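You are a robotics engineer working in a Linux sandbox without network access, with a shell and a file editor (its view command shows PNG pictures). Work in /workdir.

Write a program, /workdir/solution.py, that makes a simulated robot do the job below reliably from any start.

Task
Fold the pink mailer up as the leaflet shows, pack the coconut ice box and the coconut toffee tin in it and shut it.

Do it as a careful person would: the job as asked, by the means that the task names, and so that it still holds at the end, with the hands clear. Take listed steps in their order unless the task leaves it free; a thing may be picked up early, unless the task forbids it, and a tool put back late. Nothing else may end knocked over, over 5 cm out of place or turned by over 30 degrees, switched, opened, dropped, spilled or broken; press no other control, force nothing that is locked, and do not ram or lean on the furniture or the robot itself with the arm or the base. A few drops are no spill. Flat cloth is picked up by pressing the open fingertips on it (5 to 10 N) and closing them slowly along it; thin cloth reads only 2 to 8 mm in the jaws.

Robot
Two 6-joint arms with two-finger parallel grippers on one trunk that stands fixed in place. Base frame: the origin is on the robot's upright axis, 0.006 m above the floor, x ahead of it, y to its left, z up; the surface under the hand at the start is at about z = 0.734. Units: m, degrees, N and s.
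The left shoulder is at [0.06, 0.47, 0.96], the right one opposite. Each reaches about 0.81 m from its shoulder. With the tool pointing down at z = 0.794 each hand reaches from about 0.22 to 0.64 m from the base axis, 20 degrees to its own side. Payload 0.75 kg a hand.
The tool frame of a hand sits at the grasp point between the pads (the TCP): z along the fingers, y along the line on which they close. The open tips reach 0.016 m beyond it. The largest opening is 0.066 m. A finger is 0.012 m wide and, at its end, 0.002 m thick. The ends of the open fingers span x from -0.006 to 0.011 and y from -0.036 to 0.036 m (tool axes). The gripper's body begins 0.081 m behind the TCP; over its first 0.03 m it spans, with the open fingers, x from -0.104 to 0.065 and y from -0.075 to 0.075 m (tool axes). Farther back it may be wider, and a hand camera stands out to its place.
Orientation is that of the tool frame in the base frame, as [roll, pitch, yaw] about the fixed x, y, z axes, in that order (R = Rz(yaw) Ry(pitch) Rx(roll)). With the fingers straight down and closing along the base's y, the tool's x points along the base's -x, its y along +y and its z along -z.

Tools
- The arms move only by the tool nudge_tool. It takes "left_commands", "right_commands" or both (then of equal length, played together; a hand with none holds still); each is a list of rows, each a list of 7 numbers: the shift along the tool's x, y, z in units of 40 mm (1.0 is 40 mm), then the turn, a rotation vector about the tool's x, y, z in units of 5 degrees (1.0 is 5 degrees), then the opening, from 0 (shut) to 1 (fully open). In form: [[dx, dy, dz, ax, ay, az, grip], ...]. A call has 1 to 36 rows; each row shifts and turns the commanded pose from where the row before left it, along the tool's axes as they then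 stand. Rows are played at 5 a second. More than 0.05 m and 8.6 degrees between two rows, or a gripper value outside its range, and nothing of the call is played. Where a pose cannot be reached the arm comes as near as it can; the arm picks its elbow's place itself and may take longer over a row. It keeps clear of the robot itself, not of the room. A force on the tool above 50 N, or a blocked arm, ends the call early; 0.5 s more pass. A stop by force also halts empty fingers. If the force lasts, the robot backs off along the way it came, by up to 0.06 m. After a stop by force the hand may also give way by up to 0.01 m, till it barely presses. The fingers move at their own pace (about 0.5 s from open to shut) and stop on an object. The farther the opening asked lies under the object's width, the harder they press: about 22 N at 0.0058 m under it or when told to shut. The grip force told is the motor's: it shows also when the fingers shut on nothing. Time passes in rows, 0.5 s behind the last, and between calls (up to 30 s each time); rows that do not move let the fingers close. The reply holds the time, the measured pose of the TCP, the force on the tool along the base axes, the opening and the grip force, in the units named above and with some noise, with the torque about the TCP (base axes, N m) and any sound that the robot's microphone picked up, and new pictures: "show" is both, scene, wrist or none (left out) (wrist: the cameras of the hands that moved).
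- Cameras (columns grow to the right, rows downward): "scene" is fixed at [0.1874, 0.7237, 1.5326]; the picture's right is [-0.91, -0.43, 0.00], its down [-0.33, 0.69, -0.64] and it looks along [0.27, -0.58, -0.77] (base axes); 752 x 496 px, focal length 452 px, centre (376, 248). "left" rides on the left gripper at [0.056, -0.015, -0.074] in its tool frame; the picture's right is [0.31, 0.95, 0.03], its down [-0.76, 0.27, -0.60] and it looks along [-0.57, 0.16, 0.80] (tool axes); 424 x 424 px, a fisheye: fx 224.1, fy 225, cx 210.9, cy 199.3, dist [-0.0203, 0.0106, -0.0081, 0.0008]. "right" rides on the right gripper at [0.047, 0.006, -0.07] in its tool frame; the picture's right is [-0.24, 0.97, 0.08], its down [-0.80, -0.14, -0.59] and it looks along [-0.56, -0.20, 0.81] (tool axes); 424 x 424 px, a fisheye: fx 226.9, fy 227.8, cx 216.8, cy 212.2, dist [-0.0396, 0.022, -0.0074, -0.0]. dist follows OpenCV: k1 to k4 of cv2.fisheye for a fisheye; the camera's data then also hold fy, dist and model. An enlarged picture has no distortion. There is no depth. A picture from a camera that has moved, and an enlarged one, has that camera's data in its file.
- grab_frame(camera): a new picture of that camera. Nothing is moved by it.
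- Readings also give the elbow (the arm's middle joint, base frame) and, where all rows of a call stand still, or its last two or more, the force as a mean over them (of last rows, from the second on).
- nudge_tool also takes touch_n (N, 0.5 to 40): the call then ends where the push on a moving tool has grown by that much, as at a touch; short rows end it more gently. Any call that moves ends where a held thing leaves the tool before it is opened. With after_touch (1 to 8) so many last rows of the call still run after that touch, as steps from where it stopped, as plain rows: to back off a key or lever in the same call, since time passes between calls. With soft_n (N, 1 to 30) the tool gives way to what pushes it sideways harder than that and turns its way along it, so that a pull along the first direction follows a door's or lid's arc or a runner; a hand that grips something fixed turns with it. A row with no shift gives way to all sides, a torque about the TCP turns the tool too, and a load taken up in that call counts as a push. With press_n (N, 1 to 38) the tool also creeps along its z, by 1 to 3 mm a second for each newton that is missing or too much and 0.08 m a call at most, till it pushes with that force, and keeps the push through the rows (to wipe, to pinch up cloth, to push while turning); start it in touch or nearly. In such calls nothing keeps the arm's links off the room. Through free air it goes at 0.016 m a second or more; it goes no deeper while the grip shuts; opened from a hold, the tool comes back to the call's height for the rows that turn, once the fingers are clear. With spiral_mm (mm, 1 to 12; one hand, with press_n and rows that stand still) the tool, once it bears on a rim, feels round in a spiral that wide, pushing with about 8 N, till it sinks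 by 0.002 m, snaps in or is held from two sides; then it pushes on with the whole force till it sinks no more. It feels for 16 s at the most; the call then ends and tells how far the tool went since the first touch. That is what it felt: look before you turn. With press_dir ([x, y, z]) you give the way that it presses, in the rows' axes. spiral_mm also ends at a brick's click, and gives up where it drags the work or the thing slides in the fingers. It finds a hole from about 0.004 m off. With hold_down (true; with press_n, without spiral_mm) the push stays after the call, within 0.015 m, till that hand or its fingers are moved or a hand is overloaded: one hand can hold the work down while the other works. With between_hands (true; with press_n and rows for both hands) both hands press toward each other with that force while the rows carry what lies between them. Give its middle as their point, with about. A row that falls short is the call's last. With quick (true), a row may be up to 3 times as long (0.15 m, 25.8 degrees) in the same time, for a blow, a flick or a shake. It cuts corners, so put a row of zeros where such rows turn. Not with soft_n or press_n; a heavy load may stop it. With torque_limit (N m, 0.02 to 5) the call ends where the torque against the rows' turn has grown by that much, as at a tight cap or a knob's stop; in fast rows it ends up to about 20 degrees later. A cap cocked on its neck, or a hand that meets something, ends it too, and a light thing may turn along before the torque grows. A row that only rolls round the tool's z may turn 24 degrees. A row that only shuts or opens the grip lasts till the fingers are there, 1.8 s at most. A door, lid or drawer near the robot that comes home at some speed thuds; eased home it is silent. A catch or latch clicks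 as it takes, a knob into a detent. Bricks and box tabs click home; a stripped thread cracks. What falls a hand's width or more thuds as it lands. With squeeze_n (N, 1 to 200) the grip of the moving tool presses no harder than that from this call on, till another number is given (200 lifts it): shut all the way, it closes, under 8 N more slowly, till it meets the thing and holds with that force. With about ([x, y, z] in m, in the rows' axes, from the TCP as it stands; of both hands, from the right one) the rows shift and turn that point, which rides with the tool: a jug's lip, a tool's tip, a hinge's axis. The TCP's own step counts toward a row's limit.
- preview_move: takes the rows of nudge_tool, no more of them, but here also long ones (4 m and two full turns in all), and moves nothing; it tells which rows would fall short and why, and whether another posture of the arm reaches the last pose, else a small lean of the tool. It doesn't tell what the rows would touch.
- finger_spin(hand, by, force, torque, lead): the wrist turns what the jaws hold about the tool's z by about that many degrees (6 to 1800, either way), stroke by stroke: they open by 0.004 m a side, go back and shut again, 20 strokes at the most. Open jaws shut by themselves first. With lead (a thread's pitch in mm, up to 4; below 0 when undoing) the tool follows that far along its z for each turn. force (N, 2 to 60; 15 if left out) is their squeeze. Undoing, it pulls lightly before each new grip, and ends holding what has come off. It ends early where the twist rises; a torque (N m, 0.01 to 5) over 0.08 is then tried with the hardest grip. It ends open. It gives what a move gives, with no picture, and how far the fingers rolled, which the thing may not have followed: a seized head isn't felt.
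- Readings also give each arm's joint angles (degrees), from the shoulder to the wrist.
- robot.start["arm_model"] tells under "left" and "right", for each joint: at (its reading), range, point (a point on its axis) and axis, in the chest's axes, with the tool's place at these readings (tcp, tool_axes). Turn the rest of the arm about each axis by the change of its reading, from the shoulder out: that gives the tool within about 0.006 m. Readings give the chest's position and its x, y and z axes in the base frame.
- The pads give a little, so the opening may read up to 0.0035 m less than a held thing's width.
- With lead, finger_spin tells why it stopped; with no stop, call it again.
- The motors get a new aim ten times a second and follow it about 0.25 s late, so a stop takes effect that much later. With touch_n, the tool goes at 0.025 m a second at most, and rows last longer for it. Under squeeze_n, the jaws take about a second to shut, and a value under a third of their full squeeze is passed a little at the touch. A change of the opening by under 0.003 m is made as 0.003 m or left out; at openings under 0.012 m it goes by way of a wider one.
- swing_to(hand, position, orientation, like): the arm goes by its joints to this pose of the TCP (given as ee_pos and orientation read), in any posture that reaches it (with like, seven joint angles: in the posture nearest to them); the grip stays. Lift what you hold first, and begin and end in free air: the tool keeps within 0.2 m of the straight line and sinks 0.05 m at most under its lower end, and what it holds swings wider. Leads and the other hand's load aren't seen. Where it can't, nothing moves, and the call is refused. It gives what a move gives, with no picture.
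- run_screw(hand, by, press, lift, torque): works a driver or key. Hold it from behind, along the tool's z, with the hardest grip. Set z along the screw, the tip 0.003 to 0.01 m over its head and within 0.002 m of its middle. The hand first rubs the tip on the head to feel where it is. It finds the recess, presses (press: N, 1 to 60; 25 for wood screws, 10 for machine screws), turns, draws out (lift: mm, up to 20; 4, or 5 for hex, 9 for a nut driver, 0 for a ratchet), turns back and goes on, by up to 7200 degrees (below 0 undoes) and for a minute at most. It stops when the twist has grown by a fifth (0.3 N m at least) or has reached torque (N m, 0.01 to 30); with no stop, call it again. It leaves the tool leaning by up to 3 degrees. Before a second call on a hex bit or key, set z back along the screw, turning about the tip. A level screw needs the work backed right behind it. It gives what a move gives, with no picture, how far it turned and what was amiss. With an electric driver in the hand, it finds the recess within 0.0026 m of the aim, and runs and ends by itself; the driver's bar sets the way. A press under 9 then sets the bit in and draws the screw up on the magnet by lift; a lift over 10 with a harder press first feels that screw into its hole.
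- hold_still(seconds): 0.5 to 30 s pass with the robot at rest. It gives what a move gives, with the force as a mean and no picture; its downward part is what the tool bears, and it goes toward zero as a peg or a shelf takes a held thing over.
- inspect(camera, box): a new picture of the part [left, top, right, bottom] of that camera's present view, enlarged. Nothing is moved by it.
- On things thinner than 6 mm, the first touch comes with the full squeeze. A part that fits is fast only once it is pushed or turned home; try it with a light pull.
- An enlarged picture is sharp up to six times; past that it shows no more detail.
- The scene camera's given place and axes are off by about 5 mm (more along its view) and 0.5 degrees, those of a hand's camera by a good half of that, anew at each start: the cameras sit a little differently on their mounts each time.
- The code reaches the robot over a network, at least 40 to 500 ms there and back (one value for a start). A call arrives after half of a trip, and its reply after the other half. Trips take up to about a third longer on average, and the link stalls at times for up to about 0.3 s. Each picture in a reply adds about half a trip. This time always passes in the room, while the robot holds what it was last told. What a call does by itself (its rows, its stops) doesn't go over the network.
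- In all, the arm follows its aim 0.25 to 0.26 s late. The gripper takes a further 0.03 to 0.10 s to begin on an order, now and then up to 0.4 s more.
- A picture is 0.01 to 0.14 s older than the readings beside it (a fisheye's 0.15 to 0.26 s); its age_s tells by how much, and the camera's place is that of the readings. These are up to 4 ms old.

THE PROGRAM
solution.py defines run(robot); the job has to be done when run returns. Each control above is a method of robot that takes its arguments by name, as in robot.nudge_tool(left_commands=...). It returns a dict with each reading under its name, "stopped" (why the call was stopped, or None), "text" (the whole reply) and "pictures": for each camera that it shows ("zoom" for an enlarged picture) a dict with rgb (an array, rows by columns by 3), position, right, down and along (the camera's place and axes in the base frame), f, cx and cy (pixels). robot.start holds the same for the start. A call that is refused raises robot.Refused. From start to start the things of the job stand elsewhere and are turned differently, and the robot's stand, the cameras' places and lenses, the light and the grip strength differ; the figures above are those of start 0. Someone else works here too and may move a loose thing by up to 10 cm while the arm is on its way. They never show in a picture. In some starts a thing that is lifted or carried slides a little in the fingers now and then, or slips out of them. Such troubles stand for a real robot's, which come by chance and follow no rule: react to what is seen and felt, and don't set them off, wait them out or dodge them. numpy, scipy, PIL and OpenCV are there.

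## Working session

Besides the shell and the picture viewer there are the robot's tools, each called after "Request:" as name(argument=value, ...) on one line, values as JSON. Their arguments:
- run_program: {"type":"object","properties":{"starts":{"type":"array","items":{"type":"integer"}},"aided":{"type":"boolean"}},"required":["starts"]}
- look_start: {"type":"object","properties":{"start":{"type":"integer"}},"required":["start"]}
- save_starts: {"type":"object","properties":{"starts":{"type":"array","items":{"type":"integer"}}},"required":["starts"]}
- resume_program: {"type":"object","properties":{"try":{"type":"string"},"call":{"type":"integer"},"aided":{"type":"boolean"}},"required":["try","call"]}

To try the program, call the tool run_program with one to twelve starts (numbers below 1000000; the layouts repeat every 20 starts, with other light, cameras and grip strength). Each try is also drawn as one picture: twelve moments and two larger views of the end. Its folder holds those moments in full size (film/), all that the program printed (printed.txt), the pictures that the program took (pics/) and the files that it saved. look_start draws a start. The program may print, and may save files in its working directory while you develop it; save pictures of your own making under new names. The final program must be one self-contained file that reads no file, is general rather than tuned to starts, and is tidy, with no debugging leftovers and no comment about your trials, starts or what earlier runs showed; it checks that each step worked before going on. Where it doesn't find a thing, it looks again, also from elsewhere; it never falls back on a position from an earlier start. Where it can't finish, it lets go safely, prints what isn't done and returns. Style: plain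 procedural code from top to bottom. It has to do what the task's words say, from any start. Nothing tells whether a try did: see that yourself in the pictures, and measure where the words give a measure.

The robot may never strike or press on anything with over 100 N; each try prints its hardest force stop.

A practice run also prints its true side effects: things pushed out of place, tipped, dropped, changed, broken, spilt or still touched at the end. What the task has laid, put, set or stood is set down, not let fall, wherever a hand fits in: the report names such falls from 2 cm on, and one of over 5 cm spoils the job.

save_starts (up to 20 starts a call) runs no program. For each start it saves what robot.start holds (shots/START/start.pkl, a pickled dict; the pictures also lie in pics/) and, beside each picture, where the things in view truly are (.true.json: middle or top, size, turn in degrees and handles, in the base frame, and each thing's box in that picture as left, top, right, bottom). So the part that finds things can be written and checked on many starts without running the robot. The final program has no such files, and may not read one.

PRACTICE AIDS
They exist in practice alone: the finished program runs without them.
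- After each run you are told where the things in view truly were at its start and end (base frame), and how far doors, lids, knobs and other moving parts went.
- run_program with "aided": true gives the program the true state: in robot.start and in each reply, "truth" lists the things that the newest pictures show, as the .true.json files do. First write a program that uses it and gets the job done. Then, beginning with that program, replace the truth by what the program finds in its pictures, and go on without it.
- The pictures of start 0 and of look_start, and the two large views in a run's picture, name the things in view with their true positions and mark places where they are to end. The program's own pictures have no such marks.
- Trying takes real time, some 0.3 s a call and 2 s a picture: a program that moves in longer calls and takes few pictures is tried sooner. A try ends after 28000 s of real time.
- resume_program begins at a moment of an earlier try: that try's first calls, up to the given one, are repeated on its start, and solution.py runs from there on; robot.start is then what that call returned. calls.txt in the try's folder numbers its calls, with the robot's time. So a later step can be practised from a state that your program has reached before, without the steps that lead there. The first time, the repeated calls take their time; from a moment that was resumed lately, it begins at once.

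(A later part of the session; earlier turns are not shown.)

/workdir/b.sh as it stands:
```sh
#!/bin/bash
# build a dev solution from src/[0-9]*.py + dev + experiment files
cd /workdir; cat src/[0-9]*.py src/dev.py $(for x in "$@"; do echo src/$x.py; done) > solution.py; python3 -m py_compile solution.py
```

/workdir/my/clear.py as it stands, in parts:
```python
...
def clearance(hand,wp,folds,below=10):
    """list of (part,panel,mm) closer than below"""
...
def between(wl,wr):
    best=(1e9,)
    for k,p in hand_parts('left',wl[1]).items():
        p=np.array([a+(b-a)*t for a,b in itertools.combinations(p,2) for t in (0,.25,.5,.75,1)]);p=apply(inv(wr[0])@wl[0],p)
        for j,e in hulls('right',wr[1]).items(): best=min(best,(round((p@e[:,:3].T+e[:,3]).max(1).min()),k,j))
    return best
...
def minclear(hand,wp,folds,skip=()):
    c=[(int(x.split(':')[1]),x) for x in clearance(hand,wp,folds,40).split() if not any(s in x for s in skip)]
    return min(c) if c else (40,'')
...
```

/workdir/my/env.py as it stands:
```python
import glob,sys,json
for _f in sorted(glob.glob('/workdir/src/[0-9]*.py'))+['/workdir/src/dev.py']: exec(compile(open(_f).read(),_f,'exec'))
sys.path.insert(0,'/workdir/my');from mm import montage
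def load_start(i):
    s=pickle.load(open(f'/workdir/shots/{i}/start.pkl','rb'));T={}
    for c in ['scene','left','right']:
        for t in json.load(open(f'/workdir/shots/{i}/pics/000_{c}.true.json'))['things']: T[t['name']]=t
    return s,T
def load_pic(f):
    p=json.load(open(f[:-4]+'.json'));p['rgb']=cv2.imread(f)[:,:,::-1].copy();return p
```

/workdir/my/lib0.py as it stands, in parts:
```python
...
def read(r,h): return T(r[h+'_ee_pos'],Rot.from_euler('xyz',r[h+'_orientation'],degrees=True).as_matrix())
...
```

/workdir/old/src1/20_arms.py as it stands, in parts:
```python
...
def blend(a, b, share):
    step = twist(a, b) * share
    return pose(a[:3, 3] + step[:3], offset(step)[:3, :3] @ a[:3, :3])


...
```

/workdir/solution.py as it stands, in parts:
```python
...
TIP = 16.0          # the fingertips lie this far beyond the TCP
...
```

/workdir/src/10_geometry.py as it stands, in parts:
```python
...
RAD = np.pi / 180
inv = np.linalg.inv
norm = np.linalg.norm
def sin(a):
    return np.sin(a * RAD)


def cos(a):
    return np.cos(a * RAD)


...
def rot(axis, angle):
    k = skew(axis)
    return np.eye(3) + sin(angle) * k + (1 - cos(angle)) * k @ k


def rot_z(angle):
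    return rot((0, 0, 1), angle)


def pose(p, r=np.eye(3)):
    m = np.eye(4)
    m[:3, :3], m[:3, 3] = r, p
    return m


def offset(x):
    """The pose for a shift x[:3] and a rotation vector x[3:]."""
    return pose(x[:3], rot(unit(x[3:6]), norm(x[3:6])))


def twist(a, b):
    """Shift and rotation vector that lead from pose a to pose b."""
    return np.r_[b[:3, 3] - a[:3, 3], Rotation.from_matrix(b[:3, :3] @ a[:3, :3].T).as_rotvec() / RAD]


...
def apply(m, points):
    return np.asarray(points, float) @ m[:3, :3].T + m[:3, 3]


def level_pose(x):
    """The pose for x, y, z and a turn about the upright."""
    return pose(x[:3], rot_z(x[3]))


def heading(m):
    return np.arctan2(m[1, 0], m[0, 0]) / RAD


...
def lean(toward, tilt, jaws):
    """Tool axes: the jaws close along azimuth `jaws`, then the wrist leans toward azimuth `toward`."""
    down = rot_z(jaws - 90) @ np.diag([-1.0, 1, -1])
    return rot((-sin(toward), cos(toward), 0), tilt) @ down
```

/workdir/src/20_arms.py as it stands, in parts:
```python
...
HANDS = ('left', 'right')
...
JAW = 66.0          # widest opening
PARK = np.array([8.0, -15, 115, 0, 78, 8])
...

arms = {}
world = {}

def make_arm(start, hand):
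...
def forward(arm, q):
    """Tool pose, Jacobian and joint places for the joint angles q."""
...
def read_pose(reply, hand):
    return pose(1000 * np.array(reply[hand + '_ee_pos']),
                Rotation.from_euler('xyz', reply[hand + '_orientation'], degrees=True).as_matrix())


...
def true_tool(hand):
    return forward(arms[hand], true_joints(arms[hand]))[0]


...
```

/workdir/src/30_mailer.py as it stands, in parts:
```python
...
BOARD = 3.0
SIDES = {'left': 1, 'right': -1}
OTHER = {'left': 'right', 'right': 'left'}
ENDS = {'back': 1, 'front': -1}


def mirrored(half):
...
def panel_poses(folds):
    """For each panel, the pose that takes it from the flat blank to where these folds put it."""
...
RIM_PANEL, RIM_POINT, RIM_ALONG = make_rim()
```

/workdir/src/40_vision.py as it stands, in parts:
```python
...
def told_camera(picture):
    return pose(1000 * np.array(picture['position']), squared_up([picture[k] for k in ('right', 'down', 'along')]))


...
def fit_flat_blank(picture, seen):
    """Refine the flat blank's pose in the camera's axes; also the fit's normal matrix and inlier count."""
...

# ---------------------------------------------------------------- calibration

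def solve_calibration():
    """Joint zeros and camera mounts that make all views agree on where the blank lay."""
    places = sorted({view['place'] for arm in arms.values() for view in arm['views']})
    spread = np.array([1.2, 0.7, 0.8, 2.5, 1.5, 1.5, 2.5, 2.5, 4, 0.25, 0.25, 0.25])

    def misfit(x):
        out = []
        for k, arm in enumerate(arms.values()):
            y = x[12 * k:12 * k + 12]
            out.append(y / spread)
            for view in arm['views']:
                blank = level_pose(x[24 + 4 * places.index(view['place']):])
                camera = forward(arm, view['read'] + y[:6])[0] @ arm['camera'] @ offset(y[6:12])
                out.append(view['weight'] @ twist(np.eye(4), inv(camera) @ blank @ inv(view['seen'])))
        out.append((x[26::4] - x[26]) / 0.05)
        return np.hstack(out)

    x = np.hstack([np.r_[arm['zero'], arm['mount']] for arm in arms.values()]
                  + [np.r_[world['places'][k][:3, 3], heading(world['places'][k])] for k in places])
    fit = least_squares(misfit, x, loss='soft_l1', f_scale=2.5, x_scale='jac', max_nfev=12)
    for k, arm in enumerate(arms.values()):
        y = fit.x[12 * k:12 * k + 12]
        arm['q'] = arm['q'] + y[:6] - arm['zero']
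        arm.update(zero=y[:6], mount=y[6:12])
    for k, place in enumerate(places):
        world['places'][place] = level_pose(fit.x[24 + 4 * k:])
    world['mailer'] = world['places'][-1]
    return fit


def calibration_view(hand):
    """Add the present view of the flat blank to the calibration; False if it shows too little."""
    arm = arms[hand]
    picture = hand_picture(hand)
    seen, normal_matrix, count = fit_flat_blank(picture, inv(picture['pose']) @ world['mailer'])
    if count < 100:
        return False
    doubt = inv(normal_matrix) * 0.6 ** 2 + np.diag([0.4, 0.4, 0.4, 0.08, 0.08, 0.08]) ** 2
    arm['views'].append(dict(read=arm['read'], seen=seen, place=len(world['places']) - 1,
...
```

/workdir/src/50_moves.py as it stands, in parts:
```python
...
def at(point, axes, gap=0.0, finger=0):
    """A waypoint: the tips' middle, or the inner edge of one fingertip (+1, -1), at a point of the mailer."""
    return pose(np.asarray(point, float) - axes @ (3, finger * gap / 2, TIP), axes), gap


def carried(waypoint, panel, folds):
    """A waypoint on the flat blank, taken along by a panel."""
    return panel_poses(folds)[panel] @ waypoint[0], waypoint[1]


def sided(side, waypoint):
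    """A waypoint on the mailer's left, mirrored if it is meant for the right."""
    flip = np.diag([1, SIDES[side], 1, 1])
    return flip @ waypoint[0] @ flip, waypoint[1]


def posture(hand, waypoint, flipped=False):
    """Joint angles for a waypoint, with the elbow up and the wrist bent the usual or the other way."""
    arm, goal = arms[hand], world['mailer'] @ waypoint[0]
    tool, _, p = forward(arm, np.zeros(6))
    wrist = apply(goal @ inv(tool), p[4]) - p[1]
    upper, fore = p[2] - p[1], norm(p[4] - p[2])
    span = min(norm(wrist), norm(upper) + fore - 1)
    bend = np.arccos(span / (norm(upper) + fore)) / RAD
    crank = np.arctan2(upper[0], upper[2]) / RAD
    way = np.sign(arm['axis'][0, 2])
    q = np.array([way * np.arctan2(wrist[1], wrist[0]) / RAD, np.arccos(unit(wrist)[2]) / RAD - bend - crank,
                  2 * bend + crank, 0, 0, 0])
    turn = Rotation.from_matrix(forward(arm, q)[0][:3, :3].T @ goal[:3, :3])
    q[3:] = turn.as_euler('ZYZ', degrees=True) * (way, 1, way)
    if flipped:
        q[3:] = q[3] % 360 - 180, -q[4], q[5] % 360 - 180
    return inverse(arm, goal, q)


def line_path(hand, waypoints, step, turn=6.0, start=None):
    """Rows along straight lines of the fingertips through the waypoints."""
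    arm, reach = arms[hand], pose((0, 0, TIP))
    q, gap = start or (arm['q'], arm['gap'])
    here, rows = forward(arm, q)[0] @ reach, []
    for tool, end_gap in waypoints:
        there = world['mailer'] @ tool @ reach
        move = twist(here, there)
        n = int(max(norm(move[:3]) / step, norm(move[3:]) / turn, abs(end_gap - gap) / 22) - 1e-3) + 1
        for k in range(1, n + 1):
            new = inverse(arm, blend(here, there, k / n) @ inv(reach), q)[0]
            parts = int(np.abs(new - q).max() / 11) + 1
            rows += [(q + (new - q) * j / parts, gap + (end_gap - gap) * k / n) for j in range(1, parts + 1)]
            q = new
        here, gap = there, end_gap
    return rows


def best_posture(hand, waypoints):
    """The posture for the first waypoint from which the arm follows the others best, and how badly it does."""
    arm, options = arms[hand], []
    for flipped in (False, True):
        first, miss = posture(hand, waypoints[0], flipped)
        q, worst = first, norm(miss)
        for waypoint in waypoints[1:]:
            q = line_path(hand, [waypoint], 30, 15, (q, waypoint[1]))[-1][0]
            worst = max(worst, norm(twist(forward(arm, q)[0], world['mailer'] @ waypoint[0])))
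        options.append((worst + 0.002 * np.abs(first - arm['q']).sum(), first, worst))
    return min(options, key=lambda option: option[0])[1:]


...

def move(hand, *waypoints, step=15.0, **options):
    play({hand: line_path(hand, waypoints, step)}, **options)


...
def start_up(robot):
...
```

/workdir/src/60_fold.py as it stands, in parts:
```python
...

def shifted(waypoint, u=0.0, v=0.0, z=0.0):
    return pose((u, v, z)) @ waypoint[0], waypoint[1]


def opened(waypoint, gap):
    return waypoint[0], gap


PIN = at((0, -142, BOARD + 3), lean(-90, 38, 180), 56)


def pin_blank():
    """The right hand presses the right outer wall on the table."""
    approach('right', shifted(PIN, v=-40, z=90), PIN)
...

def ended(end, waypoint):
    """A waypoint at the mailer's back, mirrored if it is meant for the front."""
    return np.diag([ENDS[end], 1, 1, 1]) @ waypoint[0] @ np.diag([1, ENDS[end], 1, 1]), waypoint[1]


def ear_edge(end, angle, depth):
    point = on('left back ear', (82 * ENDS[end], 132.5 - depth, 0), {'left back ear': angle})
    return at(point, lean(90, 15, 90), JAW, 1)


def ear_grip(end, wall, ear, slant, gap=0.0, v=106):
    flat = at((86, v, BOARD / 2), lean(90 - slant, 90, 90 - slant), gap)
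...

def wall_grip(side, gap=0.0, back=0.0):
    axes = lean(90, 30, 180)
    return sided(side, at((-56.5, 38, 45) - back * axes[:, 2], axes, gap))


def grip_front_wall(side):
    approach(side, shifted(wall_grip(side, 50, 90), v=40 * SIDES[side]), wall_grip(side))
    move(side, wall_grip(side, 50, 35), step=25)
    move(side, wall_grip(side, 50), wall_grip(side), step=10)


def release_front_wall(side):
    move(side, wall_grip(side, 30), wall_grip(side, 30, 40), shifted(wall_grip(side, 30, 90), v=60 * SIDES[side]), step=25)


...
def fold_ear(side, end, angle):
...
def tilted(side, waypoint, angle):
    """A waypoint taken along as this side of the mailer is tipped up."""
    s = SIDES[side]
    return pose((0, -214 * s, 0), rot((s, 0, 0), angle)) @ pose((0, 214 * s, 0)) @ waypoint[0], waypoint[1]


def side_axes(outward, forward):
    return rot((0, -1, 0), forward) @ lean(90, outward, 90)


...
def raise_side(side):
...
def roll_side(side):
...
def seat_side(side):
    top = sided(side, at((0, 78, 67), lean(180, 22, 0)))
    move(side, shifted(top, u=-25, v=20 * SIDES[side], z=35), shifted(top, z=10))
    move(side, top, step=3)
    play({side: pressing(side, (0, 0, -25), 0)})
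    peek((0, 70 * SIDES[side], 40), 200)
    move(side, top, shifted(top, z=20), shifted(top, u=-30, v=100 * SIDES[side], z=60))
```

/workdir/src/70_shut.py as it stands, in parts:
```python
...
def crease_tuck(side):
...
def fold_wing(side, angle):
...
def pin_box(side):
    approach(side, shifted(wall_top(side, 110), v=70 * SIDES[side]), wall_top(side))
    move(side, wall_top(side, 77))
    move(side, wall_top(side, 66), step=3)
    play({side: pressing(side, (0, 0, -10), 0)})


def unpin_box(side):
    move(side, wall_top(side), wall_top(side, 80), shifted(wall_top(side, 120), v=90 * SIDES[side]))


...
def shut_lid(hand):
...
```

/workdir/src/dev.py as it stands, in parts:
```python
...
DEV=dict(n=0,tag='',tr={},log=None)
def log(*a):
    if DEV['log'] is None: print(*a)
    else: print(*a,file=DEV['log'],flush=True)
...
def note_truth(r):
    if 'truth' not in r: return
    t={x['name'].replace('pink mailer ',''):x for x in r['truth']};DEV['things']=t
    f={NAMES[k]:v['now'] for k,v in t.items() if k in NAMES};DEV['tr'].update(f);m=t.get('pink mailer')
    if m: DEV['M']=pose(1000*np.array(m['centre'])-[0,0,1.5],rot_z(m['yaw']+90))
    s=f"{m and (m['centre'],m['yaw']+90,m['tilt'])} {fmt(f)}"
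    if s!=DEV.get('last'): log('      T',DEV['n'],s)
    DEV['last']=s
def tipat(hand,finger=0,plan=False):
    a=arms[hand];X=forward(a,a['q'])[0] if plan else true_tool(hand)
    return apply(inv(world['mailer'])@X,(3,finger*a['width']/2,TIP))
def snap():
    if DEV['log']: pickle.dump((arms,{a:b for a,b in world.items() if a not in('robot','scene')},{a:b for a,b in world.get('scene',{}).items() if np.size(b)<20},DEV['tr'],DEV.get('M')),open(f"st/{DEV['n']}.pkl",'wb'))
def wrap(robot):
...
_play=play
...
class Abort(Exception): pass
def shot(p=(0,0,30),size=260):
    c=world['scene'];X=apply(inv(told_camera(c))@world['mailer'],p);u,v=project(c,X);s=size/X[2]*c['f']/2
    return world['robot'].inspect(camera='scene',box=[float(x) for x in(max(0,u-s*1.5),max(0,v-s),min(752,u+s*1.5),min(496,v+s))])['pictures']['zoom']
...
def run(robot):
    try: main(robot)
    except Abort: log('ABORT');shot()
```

```bash
cd /workdir && python3 - <<'E'
m=open('src/50_moves.py').read()
a=m.index('def best_posture');b=m.index('def move(')
m=m[:a]+'''def awkwardness(arm, q):
    """How near a posture comes to a straight wrist, where the arm loses its way, or to the robot's own deck."""
    corners = apply(forward(arm, q)[0], HAND_CORNERS)
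    return max(16 - abs(q[4]), 0) + max((DECK - corners[:, ::2]).min(1).max(), 0)


def best_posture(hand, waypoints):
    """The posture for the first waypoint from which the arm follows the others best, and how badly it does."""
    arm, options = arms[hand], []
    for flipped in (False, True):
        first, miss = posture(hand, waypoints[0], flipped)
        q, worst = first, norm(miss) + awkwardness(arm, first)
        for waypoint in waypoints[1:]:
            rows = line_path(hand, [waypoint], 30, 15, (q, waypoint[1]))
            q = rows[-1][0]
            worst = max(worst, norm(twist(forward(arm, q)[0], world['mailer'] @ waypoint[0])),
                        *[awkwardness(arm, row[0]) for row in rows])
        options.append((worst + 0.002 * np.abs(first - arm['q']).sum() + 0.3 * flipped, first, worst))
    return min(options, key=lambda option: option[0])[1:]


def approach(hand, *waypoints):
    """Swing to the first waypoint; the wrist is turned over well away from the work."""
    arm = arms[hand]
    q = best_posture(hand, waypoints)[0]
    if q[4] * arm['q'][4] < 0 or np.abs(q - arm['q'])[3:].max() > 110:
        swing(hand, np.r_[PARK[:3], arm['q'][3:]])
        swing(hand, np.r_[PARK[:3], q[3:]])
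    swing(hand, q)


'''+m[b:]
m=m.replace('''def carried(''','''def shifted(waypoint, u=0.0, v=0.0, z=0.0):
    return pose((u, v, z)) @ waypoint[0], waypoint[1]


def opened(waypoint, gap):
    return waypoint[0], gap


def on(panel, point, folds):
    return apply(panel_poses(folds)[panel], point)


def carried(''')
m=m.replace('''def posture(''','''def ended(end, waypoint):
    """A waypoint at the mailer's back, mirrored if it is meant for the front."""
    return np.diag([ENDS[end], 1, 1, 1]) @ waypoint[0] @ np.diag([1, ENDS[end], 1, 1]), waypoint[1]


def here(hand):
    """The waypoint that the hand was last sent to."""
    return inv(world['mailer']) @ forward(arms[hand], arms[hand]['q'])[0], arms[hand]['gap']


def posture(''')
m=m.replace("here, rows = forward","last, rows = forward").replace("twist(here, there)","twist(last, there)").replace("blend(here, there","blend(last, there").replace("here, gap = there","last, gap = there").replace("move = twist(last","way = twist(last").replace("norm(move[:3]) / step, norm(move[3:])","norm(way[:3]) / step, norm(way[3:])")
open('src/50_moves.py','w').write(m)
s=open('src/20_arms.py').read()
s=s.replace("\narms = {}","""DECK = np.array([195, 845])                                  # front edge and top of the robot's deck, with a margin
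HAND_CORNERS = np.array([(x, side * y, z) for side in (1, -1) for x, y, z in
                         ((-110, 22, -96), (-110, 22, -134), (0, 75, -81), (66, 27, -64), (0, 35, -220))])

arms = {}""")
open('src/20_arms.py','w').write(s)
f=open('src/60_fold.py').read()
f='''# ---------------------------------------------------------------- moving the mailer

def mailer_at(x, y, turn):
    return level_pose((x, y, world['mailer'][2, 3], turn))


def route_to(goal, waypoint):
    """The way of a hand that holds the mailer at this waypoint and slides it to the goal."""
    return [(inv(world['mailer']) @ blend(world['mailer'], goal, k / 4) @ waypoint[0], waypoint[1])
            for k in range(1, 5)]


def carry(hand, goal):
    move(hand, *route_to(goal, here(hand)), step=8)
    world['mailer'] = goal


def slot_grip(way, tilt, aside=0.0, gap=58.0, z=0.0):
    """A corner of each fingertip in one of the floor's two left slots."""
    return at((0, 77.3 - 4 * way + aside, 2.2 + z), lean(90 * way, tilt, 180), gap)


def shift_blank(goal, aside):
    options = [(way, tilt) for tilt in (35, 42) for way in (1, -1)]
    way, tilt = min(options, key=lambda option: round(best_posture(
        'left', [slot_grip(*option, z=50), slot_grip(*option), *route_to(goal, slot_grip(*option))])[1]))
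    grip = slot_grip(way, tilt, aside)
    approach('left', shifted(grip, z=50), grip, *route_to(goal, grip))
    move('left', shifted(grip, z=12))
    move('left', grip, *[opened(grip, gap) for gap in (52, 46, 40, 29, 29)], step=3)
    move('left', shifted(opened(grip, 29), z=6), step=2)
    if arms['left']['width'] > 32:
        carry('left', goal)
    move('left', shifted(opened(grip, 50), z=6), shifted(opened(grip, 50), z=6), shifted(grip, z=50))


# ---------------------------------------------------------------- folding

PIN = at((0, -142, BOARD + 3), lean(-90, 32, 180), 56)


def pin_blank():
    """The right hand presses the right outer wall on the table."""
    approach('right', shifted(PIN, v=-40, z=90), PIN)
    move('right', shifted(PIN, z=15), step=25)
    move('right', shifted(PIN, z=-4), step=5)
    play({'right': pressing('right', (0, 0, -8), PIN[1])})


def unpin_blank():
    move('right', PIN, shifted(PIN, z=15), step=6)
    move('right', shifted(PIN, v=-80, z=90), step=25)


def ear_edge(end, angle, depth):
    point = on('left back ear', (82 * ENDS[end], 132.5 - depth, 0), {'left back ear': angle})
    return at(point, lean(90, 15, 90), JAW, 1)


def ear_grip(end, wall, ear, gap=0.0, v=106):
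    flat = at((86, v, BOARD / 2), lean(64, 90, 64), gap)
    return ended(end, carried(flat, 'left back ear', {'back': wall, 'left back ear': ear}))


def lift_ear(end):
    start = ear_edge(end, 0, -6)
    approach('left', shifted(start, v=50, z=80), start, ear_edge(end, 90, 6))
    move('left', shifted(start, z=12), step=25)
    move('left', start, ear_edge(end, 0, 5), *[ear_edge(end, a, 6) for a in range(10, 91, 10)], step=4)
    move('left', ear_edge(end, 70, -10), ear_edge(end, 45, -25), ear_edge(end, 45, -70), step=20)


def raise_wall(end):
    over = [ear_grip(end, wall, np.interp(wall, (0, 40, 90, 125, 152), (55, 40, 0, -18, -41)))
            for wall in range(0, 161, 10)]
    before = ear_grip(end, 0, 50, 44, 150)
    approach('left', shifted(before, v=50, z=50), before, *over[::3])
    move('left', before, ear_grip(end, 0, 50, 44), ear_grip(end, 0, 50))
    move('left', *over, step=6)
    wait(12)
    move('left', *over[:8:-1], step=6)


def release_ear(end):
    out = ear_grip(end, 90, 0, 30, 170)
    move('left', ear_grip(end, 90, 0, 30), out, shifted(out, v=40, z=60), step=20)


'''+f[f.index('def wall_grip'):]
open('src/60_fold.py','w').write(f)
E
cat > my/dry.py <<'E'
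exec(open('/workdir/my/env.py').read());exec(open('/workdir/my/clear.py').read())
_s,_T=load_start(18)
for h in HANDS: arms[h]=make_arm(_s,h);arms[h].update(q=PARK,read=PARK,width=66,camera=inv(read_pose(_s,h))@told_camera(_s['pictures'][h]))
world.update(mailer=level_pose((390,70,738,5)),folds={},clicks=0)
REC=[];MISS=[]
def _put(h,q,g,kind): arms[h].update(q=q,read=q,gap=g,width=g+4.9 if g==29 else max(g,2));REC.append((h,q,g,kind,world['mailer'],arms[OTHER[h]]['q'],arms[OTHER[h]]['gap']))
def play(paths,**o):
    for h,p in paths.items():
        for q,g in p: _put(h,q,g,'row')
def swing(h,q,splits=0):
    a=arms[h]['q']
    for k in np.linspace(0,1,int(abs(q-a).max()/6)+2)[1:]: _put(h,a+(q-a)*k,arms[h]['gap'],'swing')
def wait(s): pass
def peek(*a): pass
def pressing(h,f,g,rows=4): return [(arms[h]['q'],g)]
_move=move
def move(h,*w,**o):
    for x in w:
        _move(h,x,**o);MISS.append(norm(twist(forward(arms[h],arms[h]['q'])[0],world['mailer']@x[0])))
def margins(f,*a):
    REC.clear();MISS.clear();f(*a);pitch=deck=999;el=0
    for h,q,g,kind,*_ in REC:
        if kind=='row': pitch=min(pitch,abs(q[4]));el=max(el,q[2])
        deck=min(deck,(apply(forward(arms[h],q)[0],HAND_CORNERS)[:,::2]-(180,833)).max(1).min())
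    return max(MISS),pitch,deck,el
def code(m): return (('m%d'%m[0] if m[0]>2.5 else '')+('p%d'%m[1] if m[1]<15 else '')+('d%d'%m[2] if m[2]<12 else '')+('e%d'%m[3] if m[3]>156 else '')) or '.'
def table(name,f,xs,ys,ts):
    print('==',name,'turns',ts)
    for x in xs:
        row=[]
        for y in ys:
            c=[]
            for t in ts:
                world['mailer']=mailer_at(x,y,t)
                for h in HANDS: arms[h]['q']=PARK
                c.append(code(margins(f)))
            row.append(f'y{y}: '+' '.join(c))
        print(x,' | '.join(row))
E
cat > my/t.py <<'E'
exec(open('/workdir/my/dry.py').read())
ts=(-25,-15,-5,5,15,25)
table('pin',lambda:(pin_blank(),unpin_blank()),(295,340,385,430),(0,60,120,180),ts)
table('lift back',lambda:lift_ear('back'),(295,340,385),(0,60,120,180),ts)
table('raise back',lambda:(raise_wall('back'),release_ear('back')),(295,340,385),(0,60,120,180),ts)
table('lift front',lambda:lift_ear('front'),(390,420,450),(40,80,120),ts)
table('raise front',lambda:(raise_wall('front'),release_ear('front')),(390,420,450),(40,80,120),ts)
E
time python3 my/t.py
```

```text
== pin turns (-25, -15, -5, 5, 15, 25)
295 y0: p0d-16 p12d-6 . . . . | y60: p0d-15 p8d-6 . . . . | y120: p3d-16 p6d-6 . . . . | y180: p10d-16 p10d-6 . . . .
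340 y0: p6d11 p14 . . . . | y60: p2d10 p11 . . . . | y120: p3d11 p10 . . . . | y180: p11d11 p14 . . . .
385 y0: p9 . . . . . | y60: p5 p14 . . . . | y120: p7 . . . . . | y180: p14 . . . . m6
430 y0: p11 . . . . . | y60: p9 . . . . . | y120: p12 . . . . m5 | y180: . . . . m4 m17
== lift back turns (-25, -15, -5, 5, 15, 25)
295 y0: . . . . . . | y60: . . . . . . | y120: . . . . . . | y180: . . . . . .
340 y0: . . . . . . | y60: . . . . . . | y120: . . . . . . | y180: . . . . . .
385 y0: m2 . . . . . | y60: . . . . . . | y120: . . . . . . | y180: . . . . . .
== raise back turns (-25, -15, -5, 5, 15, 25)
295 y0: m9 m7 m5 m3d0 d0 d-9e163 | y60: . . . d0 d0 d-9e167 | y120: . . . d0 d0 d-9e167 | y180: . . . d0 d0e157 d-9e163
340 y0: m99 m15 m8 m6 m4 d3 | y60: m56 m4 m3 . . d3e159 | y120: m23 . . . . d3e158 | y180: . . . . . d3
385 y0: m86 m85 m12 m12 m8 m5 | y60: m84 m18 m7 m5 m3 . | y120: m74 m4 . . . . | y180: m26 . . . . .
== lift front turns (-25, -15, -5, 5, 15, 25)
390 y40: . . . . . m3 | y80: . . . . . . | y120: . . . . . p13
420 y40: . . . . . . | y80: . . . . . . | y120: . . . . . .
450 y40: . . . . . . | y80: . . . . . . | y120: . . . . . .
== raise front turns (-25, -15, -5, 5, 15, 25)
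390 y40: . d5 d-22 m40p0d-38 m40p0d-48e156 m52p0d-48e163 | y80: . d5 d-22 d-38e158 m40p0d-48e157 m51p0d-48e167 | y120: . d5 d-22e156 d-38e163 m41p1d-48e163 m49p0d-48e169
420 y40: . . d1 d-22 m39p1d-28 m42p0d-37e159 | y80: . . d1 d-22 m40p1d-28 m49p0d-37e162 | y120: . . d1 d-22e158 m40p1d-28e160 m47p0d-37e163
450 y40: . . . d1 p13d-18 p12d-22 | y80: . . . d1 d-18 d-22e156 | y120: . . . d1 d-18e156 d-22e158
real	0m38.809s
user	0m38.510s
sys	0m0.087s
```

```bash
cd /workdir && cat > my/t.py <<'E'
exec(open('/workdir/my/dry.py').read())
ts=(-10,0,10,20);xs=(340,370,400);ys=(40,80,120,150)
for s in HANDS:
    table('hold '+s,lambda:(grip_front_wall(s),move(s,tilted(OTHER[s],wall_grip(s),11),wall_grip(s)),release_front_wall(s)),xs,ys,ts)
    for e in ENDS: table('ear '+s+e,lambda:fold_ear(s,e,160),xs,ys,ts)
    def f():
        grip_front_wall(OTHER[s]);REC.clear();MISS.clear();raise_side(s);roll_side(s);seat_side(s)
    table('side '+s,f,xs,ys,ts)
E
time python3 my/t.py
```

```text
== hold left turns (-10, 0, 10, 20)
340 y40: . . p14 p5 | y80: . . p14 p7 | y120: . . . p8 | y150: . . . p10
370 y40: . . . p8 | y80: . . . p10 | y120: . . . p11 | y150: . . . p12
400 y40: . . . p11 | y80: . . . p12 | y120: . . . p13 | y150: . . . .
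== ear leftback turns (-10, 0, 10, 20)
340 y40: . . d2 m6d-2 | y80: . . d2 m3d-4e156 | y120: . . d2 d-6e161 | y150: . . d2 d-6e163
370 y40: . . . m3d6 | y80: . . . d3 | y120: . . . d3 | y150: . . . d3e157
400 y40: . . . . | y80: . . . . | y120: . . . . | y150: . . . .
== ear leftfront turns (-10, 0, 10, 20)
340 y40: . d-5 d-20e159 d-50e159 | y80: . m4d-3 d-20e163 d-50e166 | y120: . m5d-1 m10d-20e166 m8d-49e171 | y150: . m6d0 m9d-20e167 m7d-50e173
370 y40: . d9 m3d-4 d-32e156 | y80: . d10 m5d-1e156 d-32e162 | y120: . m2d11 d-8e161 m9d-32e167 | y150: . d9 d-8e161 m8d-32e170
400 y40: . . d7 d-8 | y80: . . d5 d-8e158 | y120: . . d5 d-8e163 | y150: . . d5e156 d-8e165
== side left turns (-10, 0, 10, 20)
340 y40: p12 . . p14 | y80: p12 . . . | y120: p12 p14 . . | y150: p9 p11 p13 e156
370 y40: . . . . | y80: . . . . | y120: p13 . . . | y150: p11 p13 p14 .
400 y40: . . . . | y80: . . . . | y120: . . . . | y150: p13 p14 . .
== hold right turns (-10, 0, 10, 20)
340 y40: p13 . . . | y80: p12 . . . | y120: p13 . . . | y150: . . . .
370 y40: . . . . | y80: . . . . | y120: . . . . | y150: . . . .
400 y40: . . . . | y80: . . . . | y120: . . . . | y150: . . . .
== ear rightback turns (-10, 0, 10, 20)
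340 y40: d2 . . . | y80: d3 . . . | y120: m3d5 . . . | y150: m4p14d7 . . .
370 y40: . . . . | y80: . . . . | y120: . . . . | y150: p12 . . m6
400 y40: . . . . | y80: . . . . | y120: p14 . . m8 | y150: p9 . . m17
== ear rightfront turns (-10, 0, 10, 20)
340 y40: d-20 d-8 . . | y80: d-20 d-8 . . | y120: d-20 d-8 . . | y150: d-20 d-8 . .
370 y40: d-8 d9 . . | y80: d-8 d9 . . | y120: d-8 d9 . . | y150: d-8 d9 . .
400 y40: d5 . . . | y80: d5 . . . | y120: d5 . . . | y150: d5 . . .
== side right turns (-10, 0, 10, 20)
340 y40: . . p14 p5 | y80: . . p14 p7 | y120: m4 . . p8 | y150: m12 m8 m5 p10
370 y40: . . . p8 | y80: . . . p9 | y120: m7 m3 . p11 | y150: m15 m11 m8 m5p12
400 y40: . . . p11 | y80: . . . p12 | y120: m10 m6 m3 p13 | y150: m18 m14 m11 m9
real	0m42.071s
user	0m41.838s
sys	0m0.117s
```

```bash
cd /workdir && cat > src/65_pack.py <<'E'
# ---------------------------------------------------------------- packing

def backed(waypoint, distance):
    return waypoint[0] @ pose((0, 0, -distance)), waypoint[1]


def packing_route(name, toward, tilt):
    """Waypoints from the grip on a sweet to its place. The hand leans inward there to fit beside the wall."""
    sweet, side = world[name], SWEETS[name]
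    top = apply(inv(world['mailer']), sweet['top'])
    grip = at(top - (0, 0, 10), lean(toward, tilt, toward - 90))
    room = sum(world[other]['width'] for other in SWEETS) + 15
    inner_edge = np.array([2, room / 2 - sweet['width'], BOARD])
    point = inner_edge + rot((1, 0, 0), 16) @ (0, sweet['width'] / 2, 9)
    axes = side_axes(-16 * SIDES[side], min(abs(tilt), 30)) @ rot_z(0 if tilt > 0 else 180)
    place = at(point * (1, SIDES[side], 1), axes)
    beside = np.array([-20, -155, 55])
    return [grip, shifted(grip, z=30), at((top + beside) / 2 + (0, 0, 15), lean(0, 0, 150)), at(beside, axes),
            at(beside + (0, 0, 50), axes), at((-20, 12 * SIDES[side], 105), axes), backed(place, 15), place]


def choose_grip(name):
    sweet, options = world[name], []
    other = world[next(key for key in SWEETS if key != name)]
    turn = sweet['turn'] - heading(world['mailer'])
    for toward in range(0, 360, 20) if name == 'toffee tin' else (turn, turn + 180):
        for tilt in (-12, 27, 38):
            route = packing_route(name, toward, tilt)
            fingers = apply(world['mailer'] @ route[0][0], [(3, 36, TIP), (3, -36, TIP)])
            space = norm(other['outline'][:, None, :2] - fingers[:, :2], axis=2).min()
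            badness = best_posture('right', [shifted(route[0], z=70), *route[:4]])[1]
            options.append((badness + 0.08 * abs(tilt) + 0.5 * max(22 - space, 0), toward, tilt))
    return min(options)


E
cat > my/t.py <<'E'
exec(open('/workdir/my/dry.py').read())
SWEETS={'ice box':'left','toffee tin':'right'}
world['mailer']=mailer_at(380,20,4)
def mk(x,y,t,w): return dict(top=np.array([x,y,761.]),turn=t,width=w,outline=np.zeros((1,3)))
world['ice box']=mk(450,-200,0,52);world['toffee tin']=mk(450,-200,0,59)
for n in SWEETS:
    for tilt in(-12,27,38):
        r=packing_route(n,200,tilt);w=world[n]['width']+6
        print(n,tilt,[clearance('right',opened(x,w),BOX,6) for x in r[3:]],'%.0f'%best_posture('right',r[2:])[1])
for x,y in((534,-185),(523,-86),(367,-392),(564,20),(608,-65),(538,-87),(460,-33),(259,-340),(302,-165),(271,-255),(446,-172),(423,-360),(579,-298)):
    o=[]
    for t in range(0,180,20):
        world['ice box']=mk(x,y,t,52);c=choose_grip('ice box');o.append('%d/%d'%(c[0]-.08*abs(c[2]),c[2]))
    print(x,y,*o)
E
time python3 my/t.py
```

```text
ice box -12 ['', '', '', '', 'eye/lid:5 f-1/LT:6 f-1/LI:6'] 0
ice box 27 ['', '', '', 'cam/lid:4 cam/tuck:5', 'f-1/floor:6 cam/lid:-1 cam/tuck:5 f+1/LT:4 f+1/LI:4'] 6
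ice box 38 ['', '', '', 'f-1/front:5', 'f-1/floor:6 f+1/front:5 f-1/front:5 body/front:5 eye/front:6 cam/lid:4 f+1/LT:4 f+1/LI:4'] 6
toffee tin -12 ['', '', '', '', 'f-1/floor:6 eye/lid:6'] 0
toffee tin 27 ['', '', '', 'cam/lid:3 cam/tuck:4', 'f+1/floor:5 eye/front:3 cam/lid:-0 cam/tuck:4 f-1/RT:5 f-1/RI:5'] 0
toffee tin 38 ['f+1/RO:5 f+1/RT:6', '', '', 'f+1/front:6', 'f+1/floor:6 f+1/front:6 f-1/front:6 body/front:6 eye/front:2 cam/lid:5 f-1/RT:5 f-1/RI:4'] 0
534 -185 0/-12 0/-12 5/27 1/-12 0/-12 0/-12 0/-12 0/-12 0/-12
523 -86 0/-12 0/-12 5/27 5/27 0/-12 0/-12 1/-12 1/-12 0/-12
367 -392 0/-12 0/-12 0/-12 0/-12 0/-12 0/-12 0/-12 0/-12 0/-12
564 20 23/38 5/38 5/38 5/38 8/38 20/38 104/-12 107/-12 47/38
608 -65 5/38 5/27 5/27 5/27 5/38 40/38 73/38 73/38 27/38
538 -87 0/-12 0/-12 5/27 5/27 0/-12 0/-12 7/38 5/27 0/-12
460 -33 0/-12 0/-12 0/-12 5/27 0/-12 0/-12 0/-12 0/-12 0/-12
259 -340 0/-12 0/-12 0/-12 0/-12 0/-12 0/-12 0/-12 0/-12 0/-12
302 -165 0/-12 0/-12 0/-12 0/-12 0/-12 0/-12 0/-12 0/-12 0/-12
271 -255 0/-12 0/-12 0/-12 0/-12 0/-12 0/-12 0/-12 0/-12 0/-12
446 -172 0/-12 0/-12 0/-12 0/-12 0/-12 0/-12 0/-12 0/-12 0/-12
423 -360 0/-12 0/-12 0/-12 0/-12 0/-12 0/-12 0/-12 0/-12 0/-12
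579 -298 0/-12 0/-12 0/-12 0/-12 0/-12 0/-12 0/-12 0/-12 0/-12
real	0m57.733s
user	0m57.221s
sys	0m0.147s
```

```bash
cd /workdir && python3 - <<'E'
s=open('src/65_pack.py').read()
s=s.replace("for tilt in (-12, 27, 38)","for tilt in (-12, 30, 40)").replace("range(0, 360, 20)","range(0, 360, 30)")
s=s.replace("""    return [grip, shifted(grip, z=30), at((top + beside) / 2 + (0, 0, 15), lean(0, 0, 150)), at(beside, axes),
""","""    midway = at((0.6 * top[0], min(0.5 * top[1] - 80, -200), 50), lean(0, 0, 150))
    return [grip, shifted(grip, z=30), midway, at(beside, axes),
""")
s+='''def pack(name):
    locate_sweets(name)
    for _ in range(4):
        _, toward, tilt = choose_grip(name)
        route, expected = packing_route(name, toward, tilt), world[name]
        approach('right', shifted(route[0], z=70), *route[:4])
        locate_sweet(name)
        turned = (world[name]['turn'] - expected['turn'] + 90) % 180 - 90
        if norm(world[name]['top'] - expected['top']) < 20 and abs(turned) < 10:
            break
    route = packing_route(name, toward + turned, tilt)
    width = world[name]['width']
    wide = opened(route[0], min(width + 11, JAW))
    move('right', shifted(wide, z=22))
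    move('right', wide, step=5)
    move('right', route[0], route[0], squeeze_n=12)
    move('right', route[1], step=8)
    if abs(arms['right']['width'] - width) < 7:
        width = arms['right']['width']
        move('right', *route[2:-1], step=18)
        move('right', route[-1], step=3)
        loose = opened(route[-1], width + 6)
        move('right', loose, loose, loose)
        peek((0, 0, 30), 200)
        move('right', *[opened(waypoint, width + 6) for waypoint in route[-2:-4:-1]], step=10)
    move('right', shifted(opened(here('right'), JAW), u=-30, v=-100, z=40), step=25, squeeze_n=200)


'''
open('src/65_pack.py','w').write(s)
s=open('src/30_mailer.py').read().replace("ENDS = {'back': 1, 'front': -1}\n","ENDS = {'back': 1, 'front': -1}\nSWEETS = {'ice box': 'left', 'toffee tin': 'right'}     # the half of the mailer that each goes in\n");open('src/30_mailer.py','w').write(s)
v=open('src/40_vision.py').read()
v=v[:v.index('# ---------------------------------------------------------------- calibration')]
open('src/40_vision.py','w').write(v)
open('src/55_look.py','w').write('''# ---------------------------------------------------------------- calibration

SURVEY = np.array([43.0, 5, 75, 0, 100, 40])
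VIEWS = np.array([[-20, 0, 110, 45, 30, 70], [-20, 15, 125, 80, 35, 140], [-10, 45, 45, 45, 85, 115],
                  [15, 50, 45, -30, 85, 95], [15, 40, 45, -40, 100, -45], [15, 5, 120, -60, 30, -90],
                  [-15, 50, 40, 40, 90, -125], [-15, 20, 105, 50, 85, -20]], float)


def solve_calibration():
    """Joint zeros and camera mounts that make all views agree on where the blank lies."""
    spread = np.array([1.3, 0.5, 0.6, 3.2, 1.2, 3, 2, 2, 3.5, 0.25, 0.25, 0.25])

    def misfit(x):
        out = []
        for k, arm in enumerate(arms.values()):
            y = x[12 * k:12 * k + 12]
            out.append(y / spread)
            for view in arm['views']:
                camera = forward(arm, view['read'] + y[:6])[0] @ arm['camera'] @ offset(y[6:12])
                out.append(view['weight'] @ twist(np.eye(4), inv(camera) @ level_pose(x[24:]) @ inv(view['seen'])))
        return np.hstack(out)

    x = np.hstack([np.r_[arm['zero'], arm['mount']] for arm in arms.values()]
                  + [world['mailer'][:3, 3], heading(world['mailer'])])
    fit = least_squares(misfit, x, method='lm', xtol=1e-5, ftol=1e-4)
    for k, arm in enumerate(arms.values()):
        y = fit.x[12 * k:12 * k + 12]
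        arm['q'] = arm['q'] + y[:6] - arm['zero']
        arm.update(zero=y[:6], mount=y[6:12])
    world['mailer'] = level_pose(fit.x[24:])
    return fit.fun.std()


def calibration_view(hand):
    """Add the present view of the flat blank to the calibration, unless it shows too little."""
    arm = arms[hand]
    picture = hand_picture(hand)
    seen, normal_matrix, count = fit_flat_blank(picture, inv(picture['pose']) @ world['mailer'])
    if count >= 100:
        doubt = inv(normal_matrix) + np.diag([0.3, 0.3, 0.3, 0.08, 0.08, 0.08]) ** 2
        arm['views'].append(dict(read=arm['read'], seen=seen, weight=np.linalg.cholesky(inv(doubt)).T))
        return solve_calibration()


def calibrate():
    for hand, arm in arms.items():
        swing(hand, SURVEY)
        calibration_view(hand)
        middle = apply(world['mailer'], (60, 0, 0)) - arm['point'][0]
        waist = min(np.arctan2(abs(middle[1]), middle[0]) / RAD, 54)
        for view in VIEWS:
            swing(hand, view + (waist, 0, 0, 0, 0, 0))
            calibration_view(hand)
        swing(hand, PARK)


# ---------------------------------------------------------------- looking

LOOK = at((-60, 120, 170), lean(135, 27, 45), JAW)


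''')
f=open('src/60_fold.py').read()
a=f.index('def route_to');b=f.index('def slot_grip')
f=f[:a]+'''def free_place(x, y, turn):
    """The pose nearest to this one that the mailer can slide to without meeting the tray."""
    poses = panel_poses(world['folds'])
    rim = np.array([apply(poses[name], point) for name, point in zip(RIM_PANEL, RIM_POINT)])
    rim, options = rim[rim[:, 2] < 30], []
    for dx in range(0, -41, -10):
        for dy in range(0, 121, 8):
            goal = mailer_at(x + dx, y + dy, turn)
            way = [blend(world['mailer'], goal, share) for share in (0.4, 0.7, 1)]
            space = min((np.abs(apply(inv(world['tray']) @ m, rim)[:, :2]) - TRAY / 2).max(1).min() for m in way)
            options.append((np.hypot(2 * dx, dy) + 30 * max(6 - space, 0), goal))
    return min(options, key=lambda option: option[0])[1]


def route_to(goal, waypoint, parts=4):
    """The way of a hand that holds the mailer at this waypoint and slides it to the goal."""
    return [(inv(world['mailer']) @ blend(world['mailer'], goal, k / parts) @ waypoint[0], waypoint[1])
            for k in range(1, parts + 1)]


def distance_to(goal):
    return norm(twist(world['mailer'], goal) * (1, 1, 1, 3, 3, 3))


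def carry(goal, *hands):
    parts = int(distance_to(goal) / 8) + 1
    play({hand: [line_path(hand, [waypoint], 40)[-1] for waypoint in route_to(goal, here(hand), parts)]
          for hand in hands})
    world['mailer'] = goal


'''+f[b:]
f=f.replace("carry('left', goal)","carry(goal, 'left')")
f=f.replace('''PIN = at((0, -142, BOARD + 3), lean(-90, 32, 180), 56)


def pin_blank():
    """The right hand presses the right outer wall on the table."""
    approach('right', shifted(PIN, v=-40, z=90), PIN)
    move('right', shifted(PIN, z=15), step=25)
    move('right', shifted(PIN, z=-4), step=5)
    play({'right': pressing('right', (0, 0, -8), PIN[1])})


def unpin_blank():
    move('right', PIN, shifted(PIN, z=15), step=6)
    move('right', shifted(PIN, v=-80, z=90), step=25)
''','''def pin(z):
    turn = max(5 - heading(world['mailer']), 0)
    return at((0, -140, BOARD + z), lean(turn - 90, 33, turn + 180), 56)


def pin_blank():
    """The right hand presses the right outer wall on the table."""
    approach('right', shifted(pin(90), v=-40), pin(0))
    move('right', pin(16), step=25)
    move('right', pin(0), step=4)
    play({'right': pressing('right', (0, 0, -9), 56)})


def unpin_blank():
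    move('right', pin(2), pin(20), step=6)
    move('right', opened(shifted(pin(90), v=-80), JAW), step=25)
''')
f=f.replace("""    move('left', ear_grip(end, 90, 0, 30), out, shifted(out, v=40, z=60), step=20)""","""    move('left', ear_grip(end, 90, 0, 30), out, opened(shifted(out, v=20, z=60), JAW), step=20)""")
f=f.replace("shifted(wall_grip(side, 30, 90), v=60 * SIDES[side]), step=25)","shifted(wall_grip(side, JAW, 90), v=60 * SIDES[side]),\n         step=25)")
open('src/60_fold.py','w').write(f)
s=open('src/30_mailer.py').read().replace("SIDES = ","TRAY = np.array([145, 192])\nSIDES = ",1);open('src/30_mailer.py','w').write(s)
d=open('src/dev.py').read()
a=d.index('def play(');b=d.index('def shot')
d=d[:a]+'''def play(paths,**o):
    snap()
    try: _play(paths,**o)
    finally:
      r=world['reply']
      for h in paths:
        if 'mailer' in world and not DEV.get('quiet'): log(DEV['n'],f"{r['clock']:.0f}s",[f.name for f in traceback.extract_stack() if f.name not in('play','move')][-1],h[0],tipat(h,plan=True),'err',tipat(h)-tipat(h,plan=True),'F',(world['mailer'][:3,:3].T@r[h+'_contact_force']).round().astype(int),f"w{arms[h]['width']:.1f}",arms[h]['read'].round().astype(int))
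'''+d[b:]
d=d.replace("except Abort: log('ABORT');shot()","except Exception: log('ABORT',traceback.format_exc()[-600:]);shot()")
d=d.replace("DEV['things']=t","DEV['fresh']=list(t);DEV.setdefault('things',{}).update(t)")
open('src/dev.py','w').write(d)
E
cat > src/xc.py <<'E'
peek=shot
_hp=hand_picture
def hand_picture(hand):
    p=_hp(hand);os.makedirs('hp',exist_ok=True);fresh=DEV.get('fresh',[]);who=[f.name for f in traceback.extract_stack()]
    if 'look' in who and 'things' in DEV: shot((0,0,60),300);fresh=fresh+DEV['fresh']
    pickle.dump(dict(pic=dict(p),hand=hand,who=who[-4:],things=DEV.get('things'),fresh=fresh,tr=DEV['tr'],M=DEV.get('M'),tool={h:true_tool(h) for h in HANDS},width={h:arms[h]['width'] for h in HANDS},world={a:b for a,b in world.items() if a not in('robot','scene','reply')},panels=DEV.get('panels')),open(f"hp/{DEV['n']:03d}.pkl",'wb'))
    return p
def begin(robot):
    robot=wrap(robot);start_up(robot);T={}
    import json
    robot.grab_frame(camera='scene')
    for b in ([200,100,600,366],[0,100,400,366],[352,100,752,366],[200,230,600,496]):
        if 'M' not in DEV: robot.inspect(camera='scene',box=b)
    world['mailer']=DEV['M'];calibrate();world['M0']=world['mailer']@inv(DEV['M'])
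    for a in arms.values(): log(len(a['views']),a['zero'],a['mount'])
    log('CAL',twist(DEV['M'],world['mailer']),solve_calibration())
    if 'black sweets tray' not in DEV['things']: shot(apply(inv(DEV['M']),1000*np.array(DEV['things']['coconut toffee tin']['centre'])),100)
    t=DEV['things']['black sweets tray'];world['tray']=world['M0']@level_pose([*1000*np.array(t['centre']),t['yaw']])
    return robot
def look(hand,*panels):
    approach(hand,sided(hand,LOOK))
    if arms[hand]['gap']<60: move(hand,sided(hand,LOOK))
    DEV['panels']=panels;hand_picture(hand);new=world['M0']@DEV['M'];new[2,3]=world['mailer'][2,3];log('LOOK',hand,twist(world['mailer'],new),{p:DEV['tr'].get(p) for p in panels});world['mailer']=new
def _sweet(name):
    t=DEV['things']['coconut '+name];M=world['M0']@level_pose([*1000*np.array(t['centre']),t['yaw']]);s=np.array(t['size'])*500;a=np.arange(0,360,10);c=np.c_[cos(a),sin(a)]
    if name=='ice box': c=c/abs(c).max(1)[:,None]
    world[name]=dict(top=apply(M,(0,0,s[2])),turn=heading(M)*(name=='ice box'),width=2*s[1],outline=apply(M,np.c_[c,a*0+1]*s))
def locate_sweets(name):
    swing('right',SURVEY);hand_picture('right')
    for n in SWEETS: _sweet(n)
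def locate_sweet(name): hand_picture('right');_sweet(name)
E
cat > src/x3.py <<'E'
def main(robot):
    robot=begin(robot);F=world['folds']
    far=apply(world['mailer'],RIM_POINT)[:,0].max()
    goal=free_place(np.clip(far-310,298,350),110,-3)
    for aside in (0,-2,2,0,-4,4):
        look('left')
        if distance_to(goal)<25: break
        shift_blank(goal,aside)
    for end,place in (('back',(425,100,-17)),('front',(385,70,3))):
        ear='left '+end+' ear'
        pin_blank();look('left');lift_ear(end);F[ear]=42;look('left',ear)
        raise_wall(end);F.update({end:88,ear:0});unpin_blank();carry(free_place(*place),'left');release_ear(end);look('left',end,ear)
    pin_blank()
    for end in('front','back'):
        ear='left '+end+' ear';fold_ear('left',end,160);F[ear]=95;look('left',ear)
    grip_front_wall('left');unpin_blank();look('right')
    for end in('front','back'):
        ear='right '+end+' ear';fold_ear('right',end,160);F[ear]=95;look('right',ear)
    for s in('right','left'):
        raise_side(s);F[s+' outer']=90
        if s=='right': carry(free_place(385,60,3),*HANDS)
        roll_side(s);F.update({s+' top':80,s+' inner':100});look(s,s+' outer',s+' inner');seat_side(s);look(s)
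        if s=='right': release_front_wall('left');look('right');grip_front_wall('right');look('left')
    carry(free_place(355,20,4),'right');release_front_wall('right');swing('left',PARK)
    for n in SWEETS: look('right');pack(n)
    look('right');look('left');grip_front_wall('left');carry(free_place(390,80,5),'left');look('right')
    crease_tuck('right');F['tuck']=60;look('right','tuck');fold_wing('right',158);F['right wing']=90;look('right','right wing')
    release_front_wall('left');look('right');grip_front_wall('right');look('left');fold_wing('left',158);F['left wing']=90;look('left','left wing')
    release_front_wall('right');look('right');pin_box('right');look('left');shut_lid('left');unpin_box('right');F.update(lid=90,tuck=90);look('left','lid');look('right','lid')
E
./b.sh xc x3
cat > my/dry2.py <<'E'
exec(open('/workdir/my/dry.py').read());exec(open('/workdir/src/x3.py').read())
def begin(r): pass
def look(hand,*p):
    approach(hand,sided(hand,LOOK));arms[hand]['gap']=JAW;report()
def locate_sweets(n): swing('right',SURVEY)
def locate_sweet(n): pass
def mk(x,y,t,w): return dict(top=np.array([x,y,761.]),turn=t,width=w,outline=np.zeros((1,3)))
def report(): pass
_swing=swing
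def swing(h,q,splits=0):
    REC.clear();_swing(h,q);best=(99,'');hh=(99,)
    for h,q,g,kind,M,qo,go in REC:
        wp=(inv(M)@forward(arms[h],q)[0],g);wo=(inv(M)@forward(arms[OTHER[h]],qo)[0],go)
        best=min(best,minclear(h,wp,world['folds']));hh=min(hh,between(*((wp,wo) if h=='left' else (wo,wp))))
        best=min(best,(int((apply(forward(arms[h],q)[0],HAND_CORNERS)[:,::2]-(180,833)).max(1).min()),'deck'))
    if best[0]<25 or hh[0]<25: print([f.name for f in traceback.extract_stack()][-3:-1],traceback.extract_stack()[1].lineno,h,best,hh,q.round())
world['ice box']=mk(446,-172,-95,5);world['toffee tin']=mk(357,-174,0,5);world['tray']=level_pose((401,-175,738,-74));world['mailer']=mailer_at(318,199,19)
_c=carry
def carry(g,*h): print('carry',g[:2,3],heading(g));_c(g,*h)
main(0)
E
time python3 my/dry2.py
```

```text
carry [298. 110.] -3.0
carry [425. 132.] -17.000000000000004
['look', 'approach'] 12 left (22, 'f+1/LW:22') (99,) [  22.    1.  120. -153.  -40.  122.]
carry [385. 134.] 3.0
['fold_ear', 'approach'] 15 left (21, 'deck') (99,) [ -5.  21. 152. -97. -56.   9.]
['look', 'approach'] 15 left (4, 'f+1/LW:4') (99,) [  8. -15. 115. 103.  49. 115.]
carry [385.  60.] 3.0
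['look', 'approach'] 22 right (25, 'cam/tuck:25') (20, 'eye', 'body') [ 58.  13. 104.  -8.  37.  15.]
['look', 'approach'] 22 left (25, 'cam/tuck:25') (22, 'body', 'eye') [ 51.  -3. 125.  -8.  31.  14.]
carry [355.  20.] 4.0
carry [390.  80.] 5.0
real	0m20.419s
user	0m19.933s
sys	0m0.431s
```

```bash
cd /workdir && sed -i 's/^PARK = .*/PARK = np.array([5.0, -18, 105, 0, 80, 5])/' src/20_arms.py && sed -i 's/at((-60, 120, 170)/at((-60, 135, 180)/' src/55_look.py && python3 my/dry2.py && ./b.sh xc x3
```

```text
carry [298. 110.] -3.0
carry [425. 132.] -17.000000000000004
carry [385. 134.] 3.0
['fold_ear', 'approach'] 15 left (21, 'deck') (99,) [ -5.  21. 152. -97. -56.   9.]
['look', 'approach'] 15 left (6, 'f+1/LW:6') (99,) [  5. -18. 105. 103.  49. 115.]
['look', 'approach'] 18 right (24, 'f+1/RW:24') (99,) [  5. -18. 105. 116.  27. 134.]
carry [385.  60.] 3.0
['look', 'approach'] 22 right (25, 'cam/tuck:25') (22, 'eye', 'body') [ 57.  11. 106.  -7.  37.  13.]
['look', 'approach'] 22 left (24, 'cam/tuck:24') (23, 'body', 'eye') [ 49.  -6. 127.  -6.  33.  11.]
carry [355.  20.] 4.0
carry [390.  80.] 5.0
```

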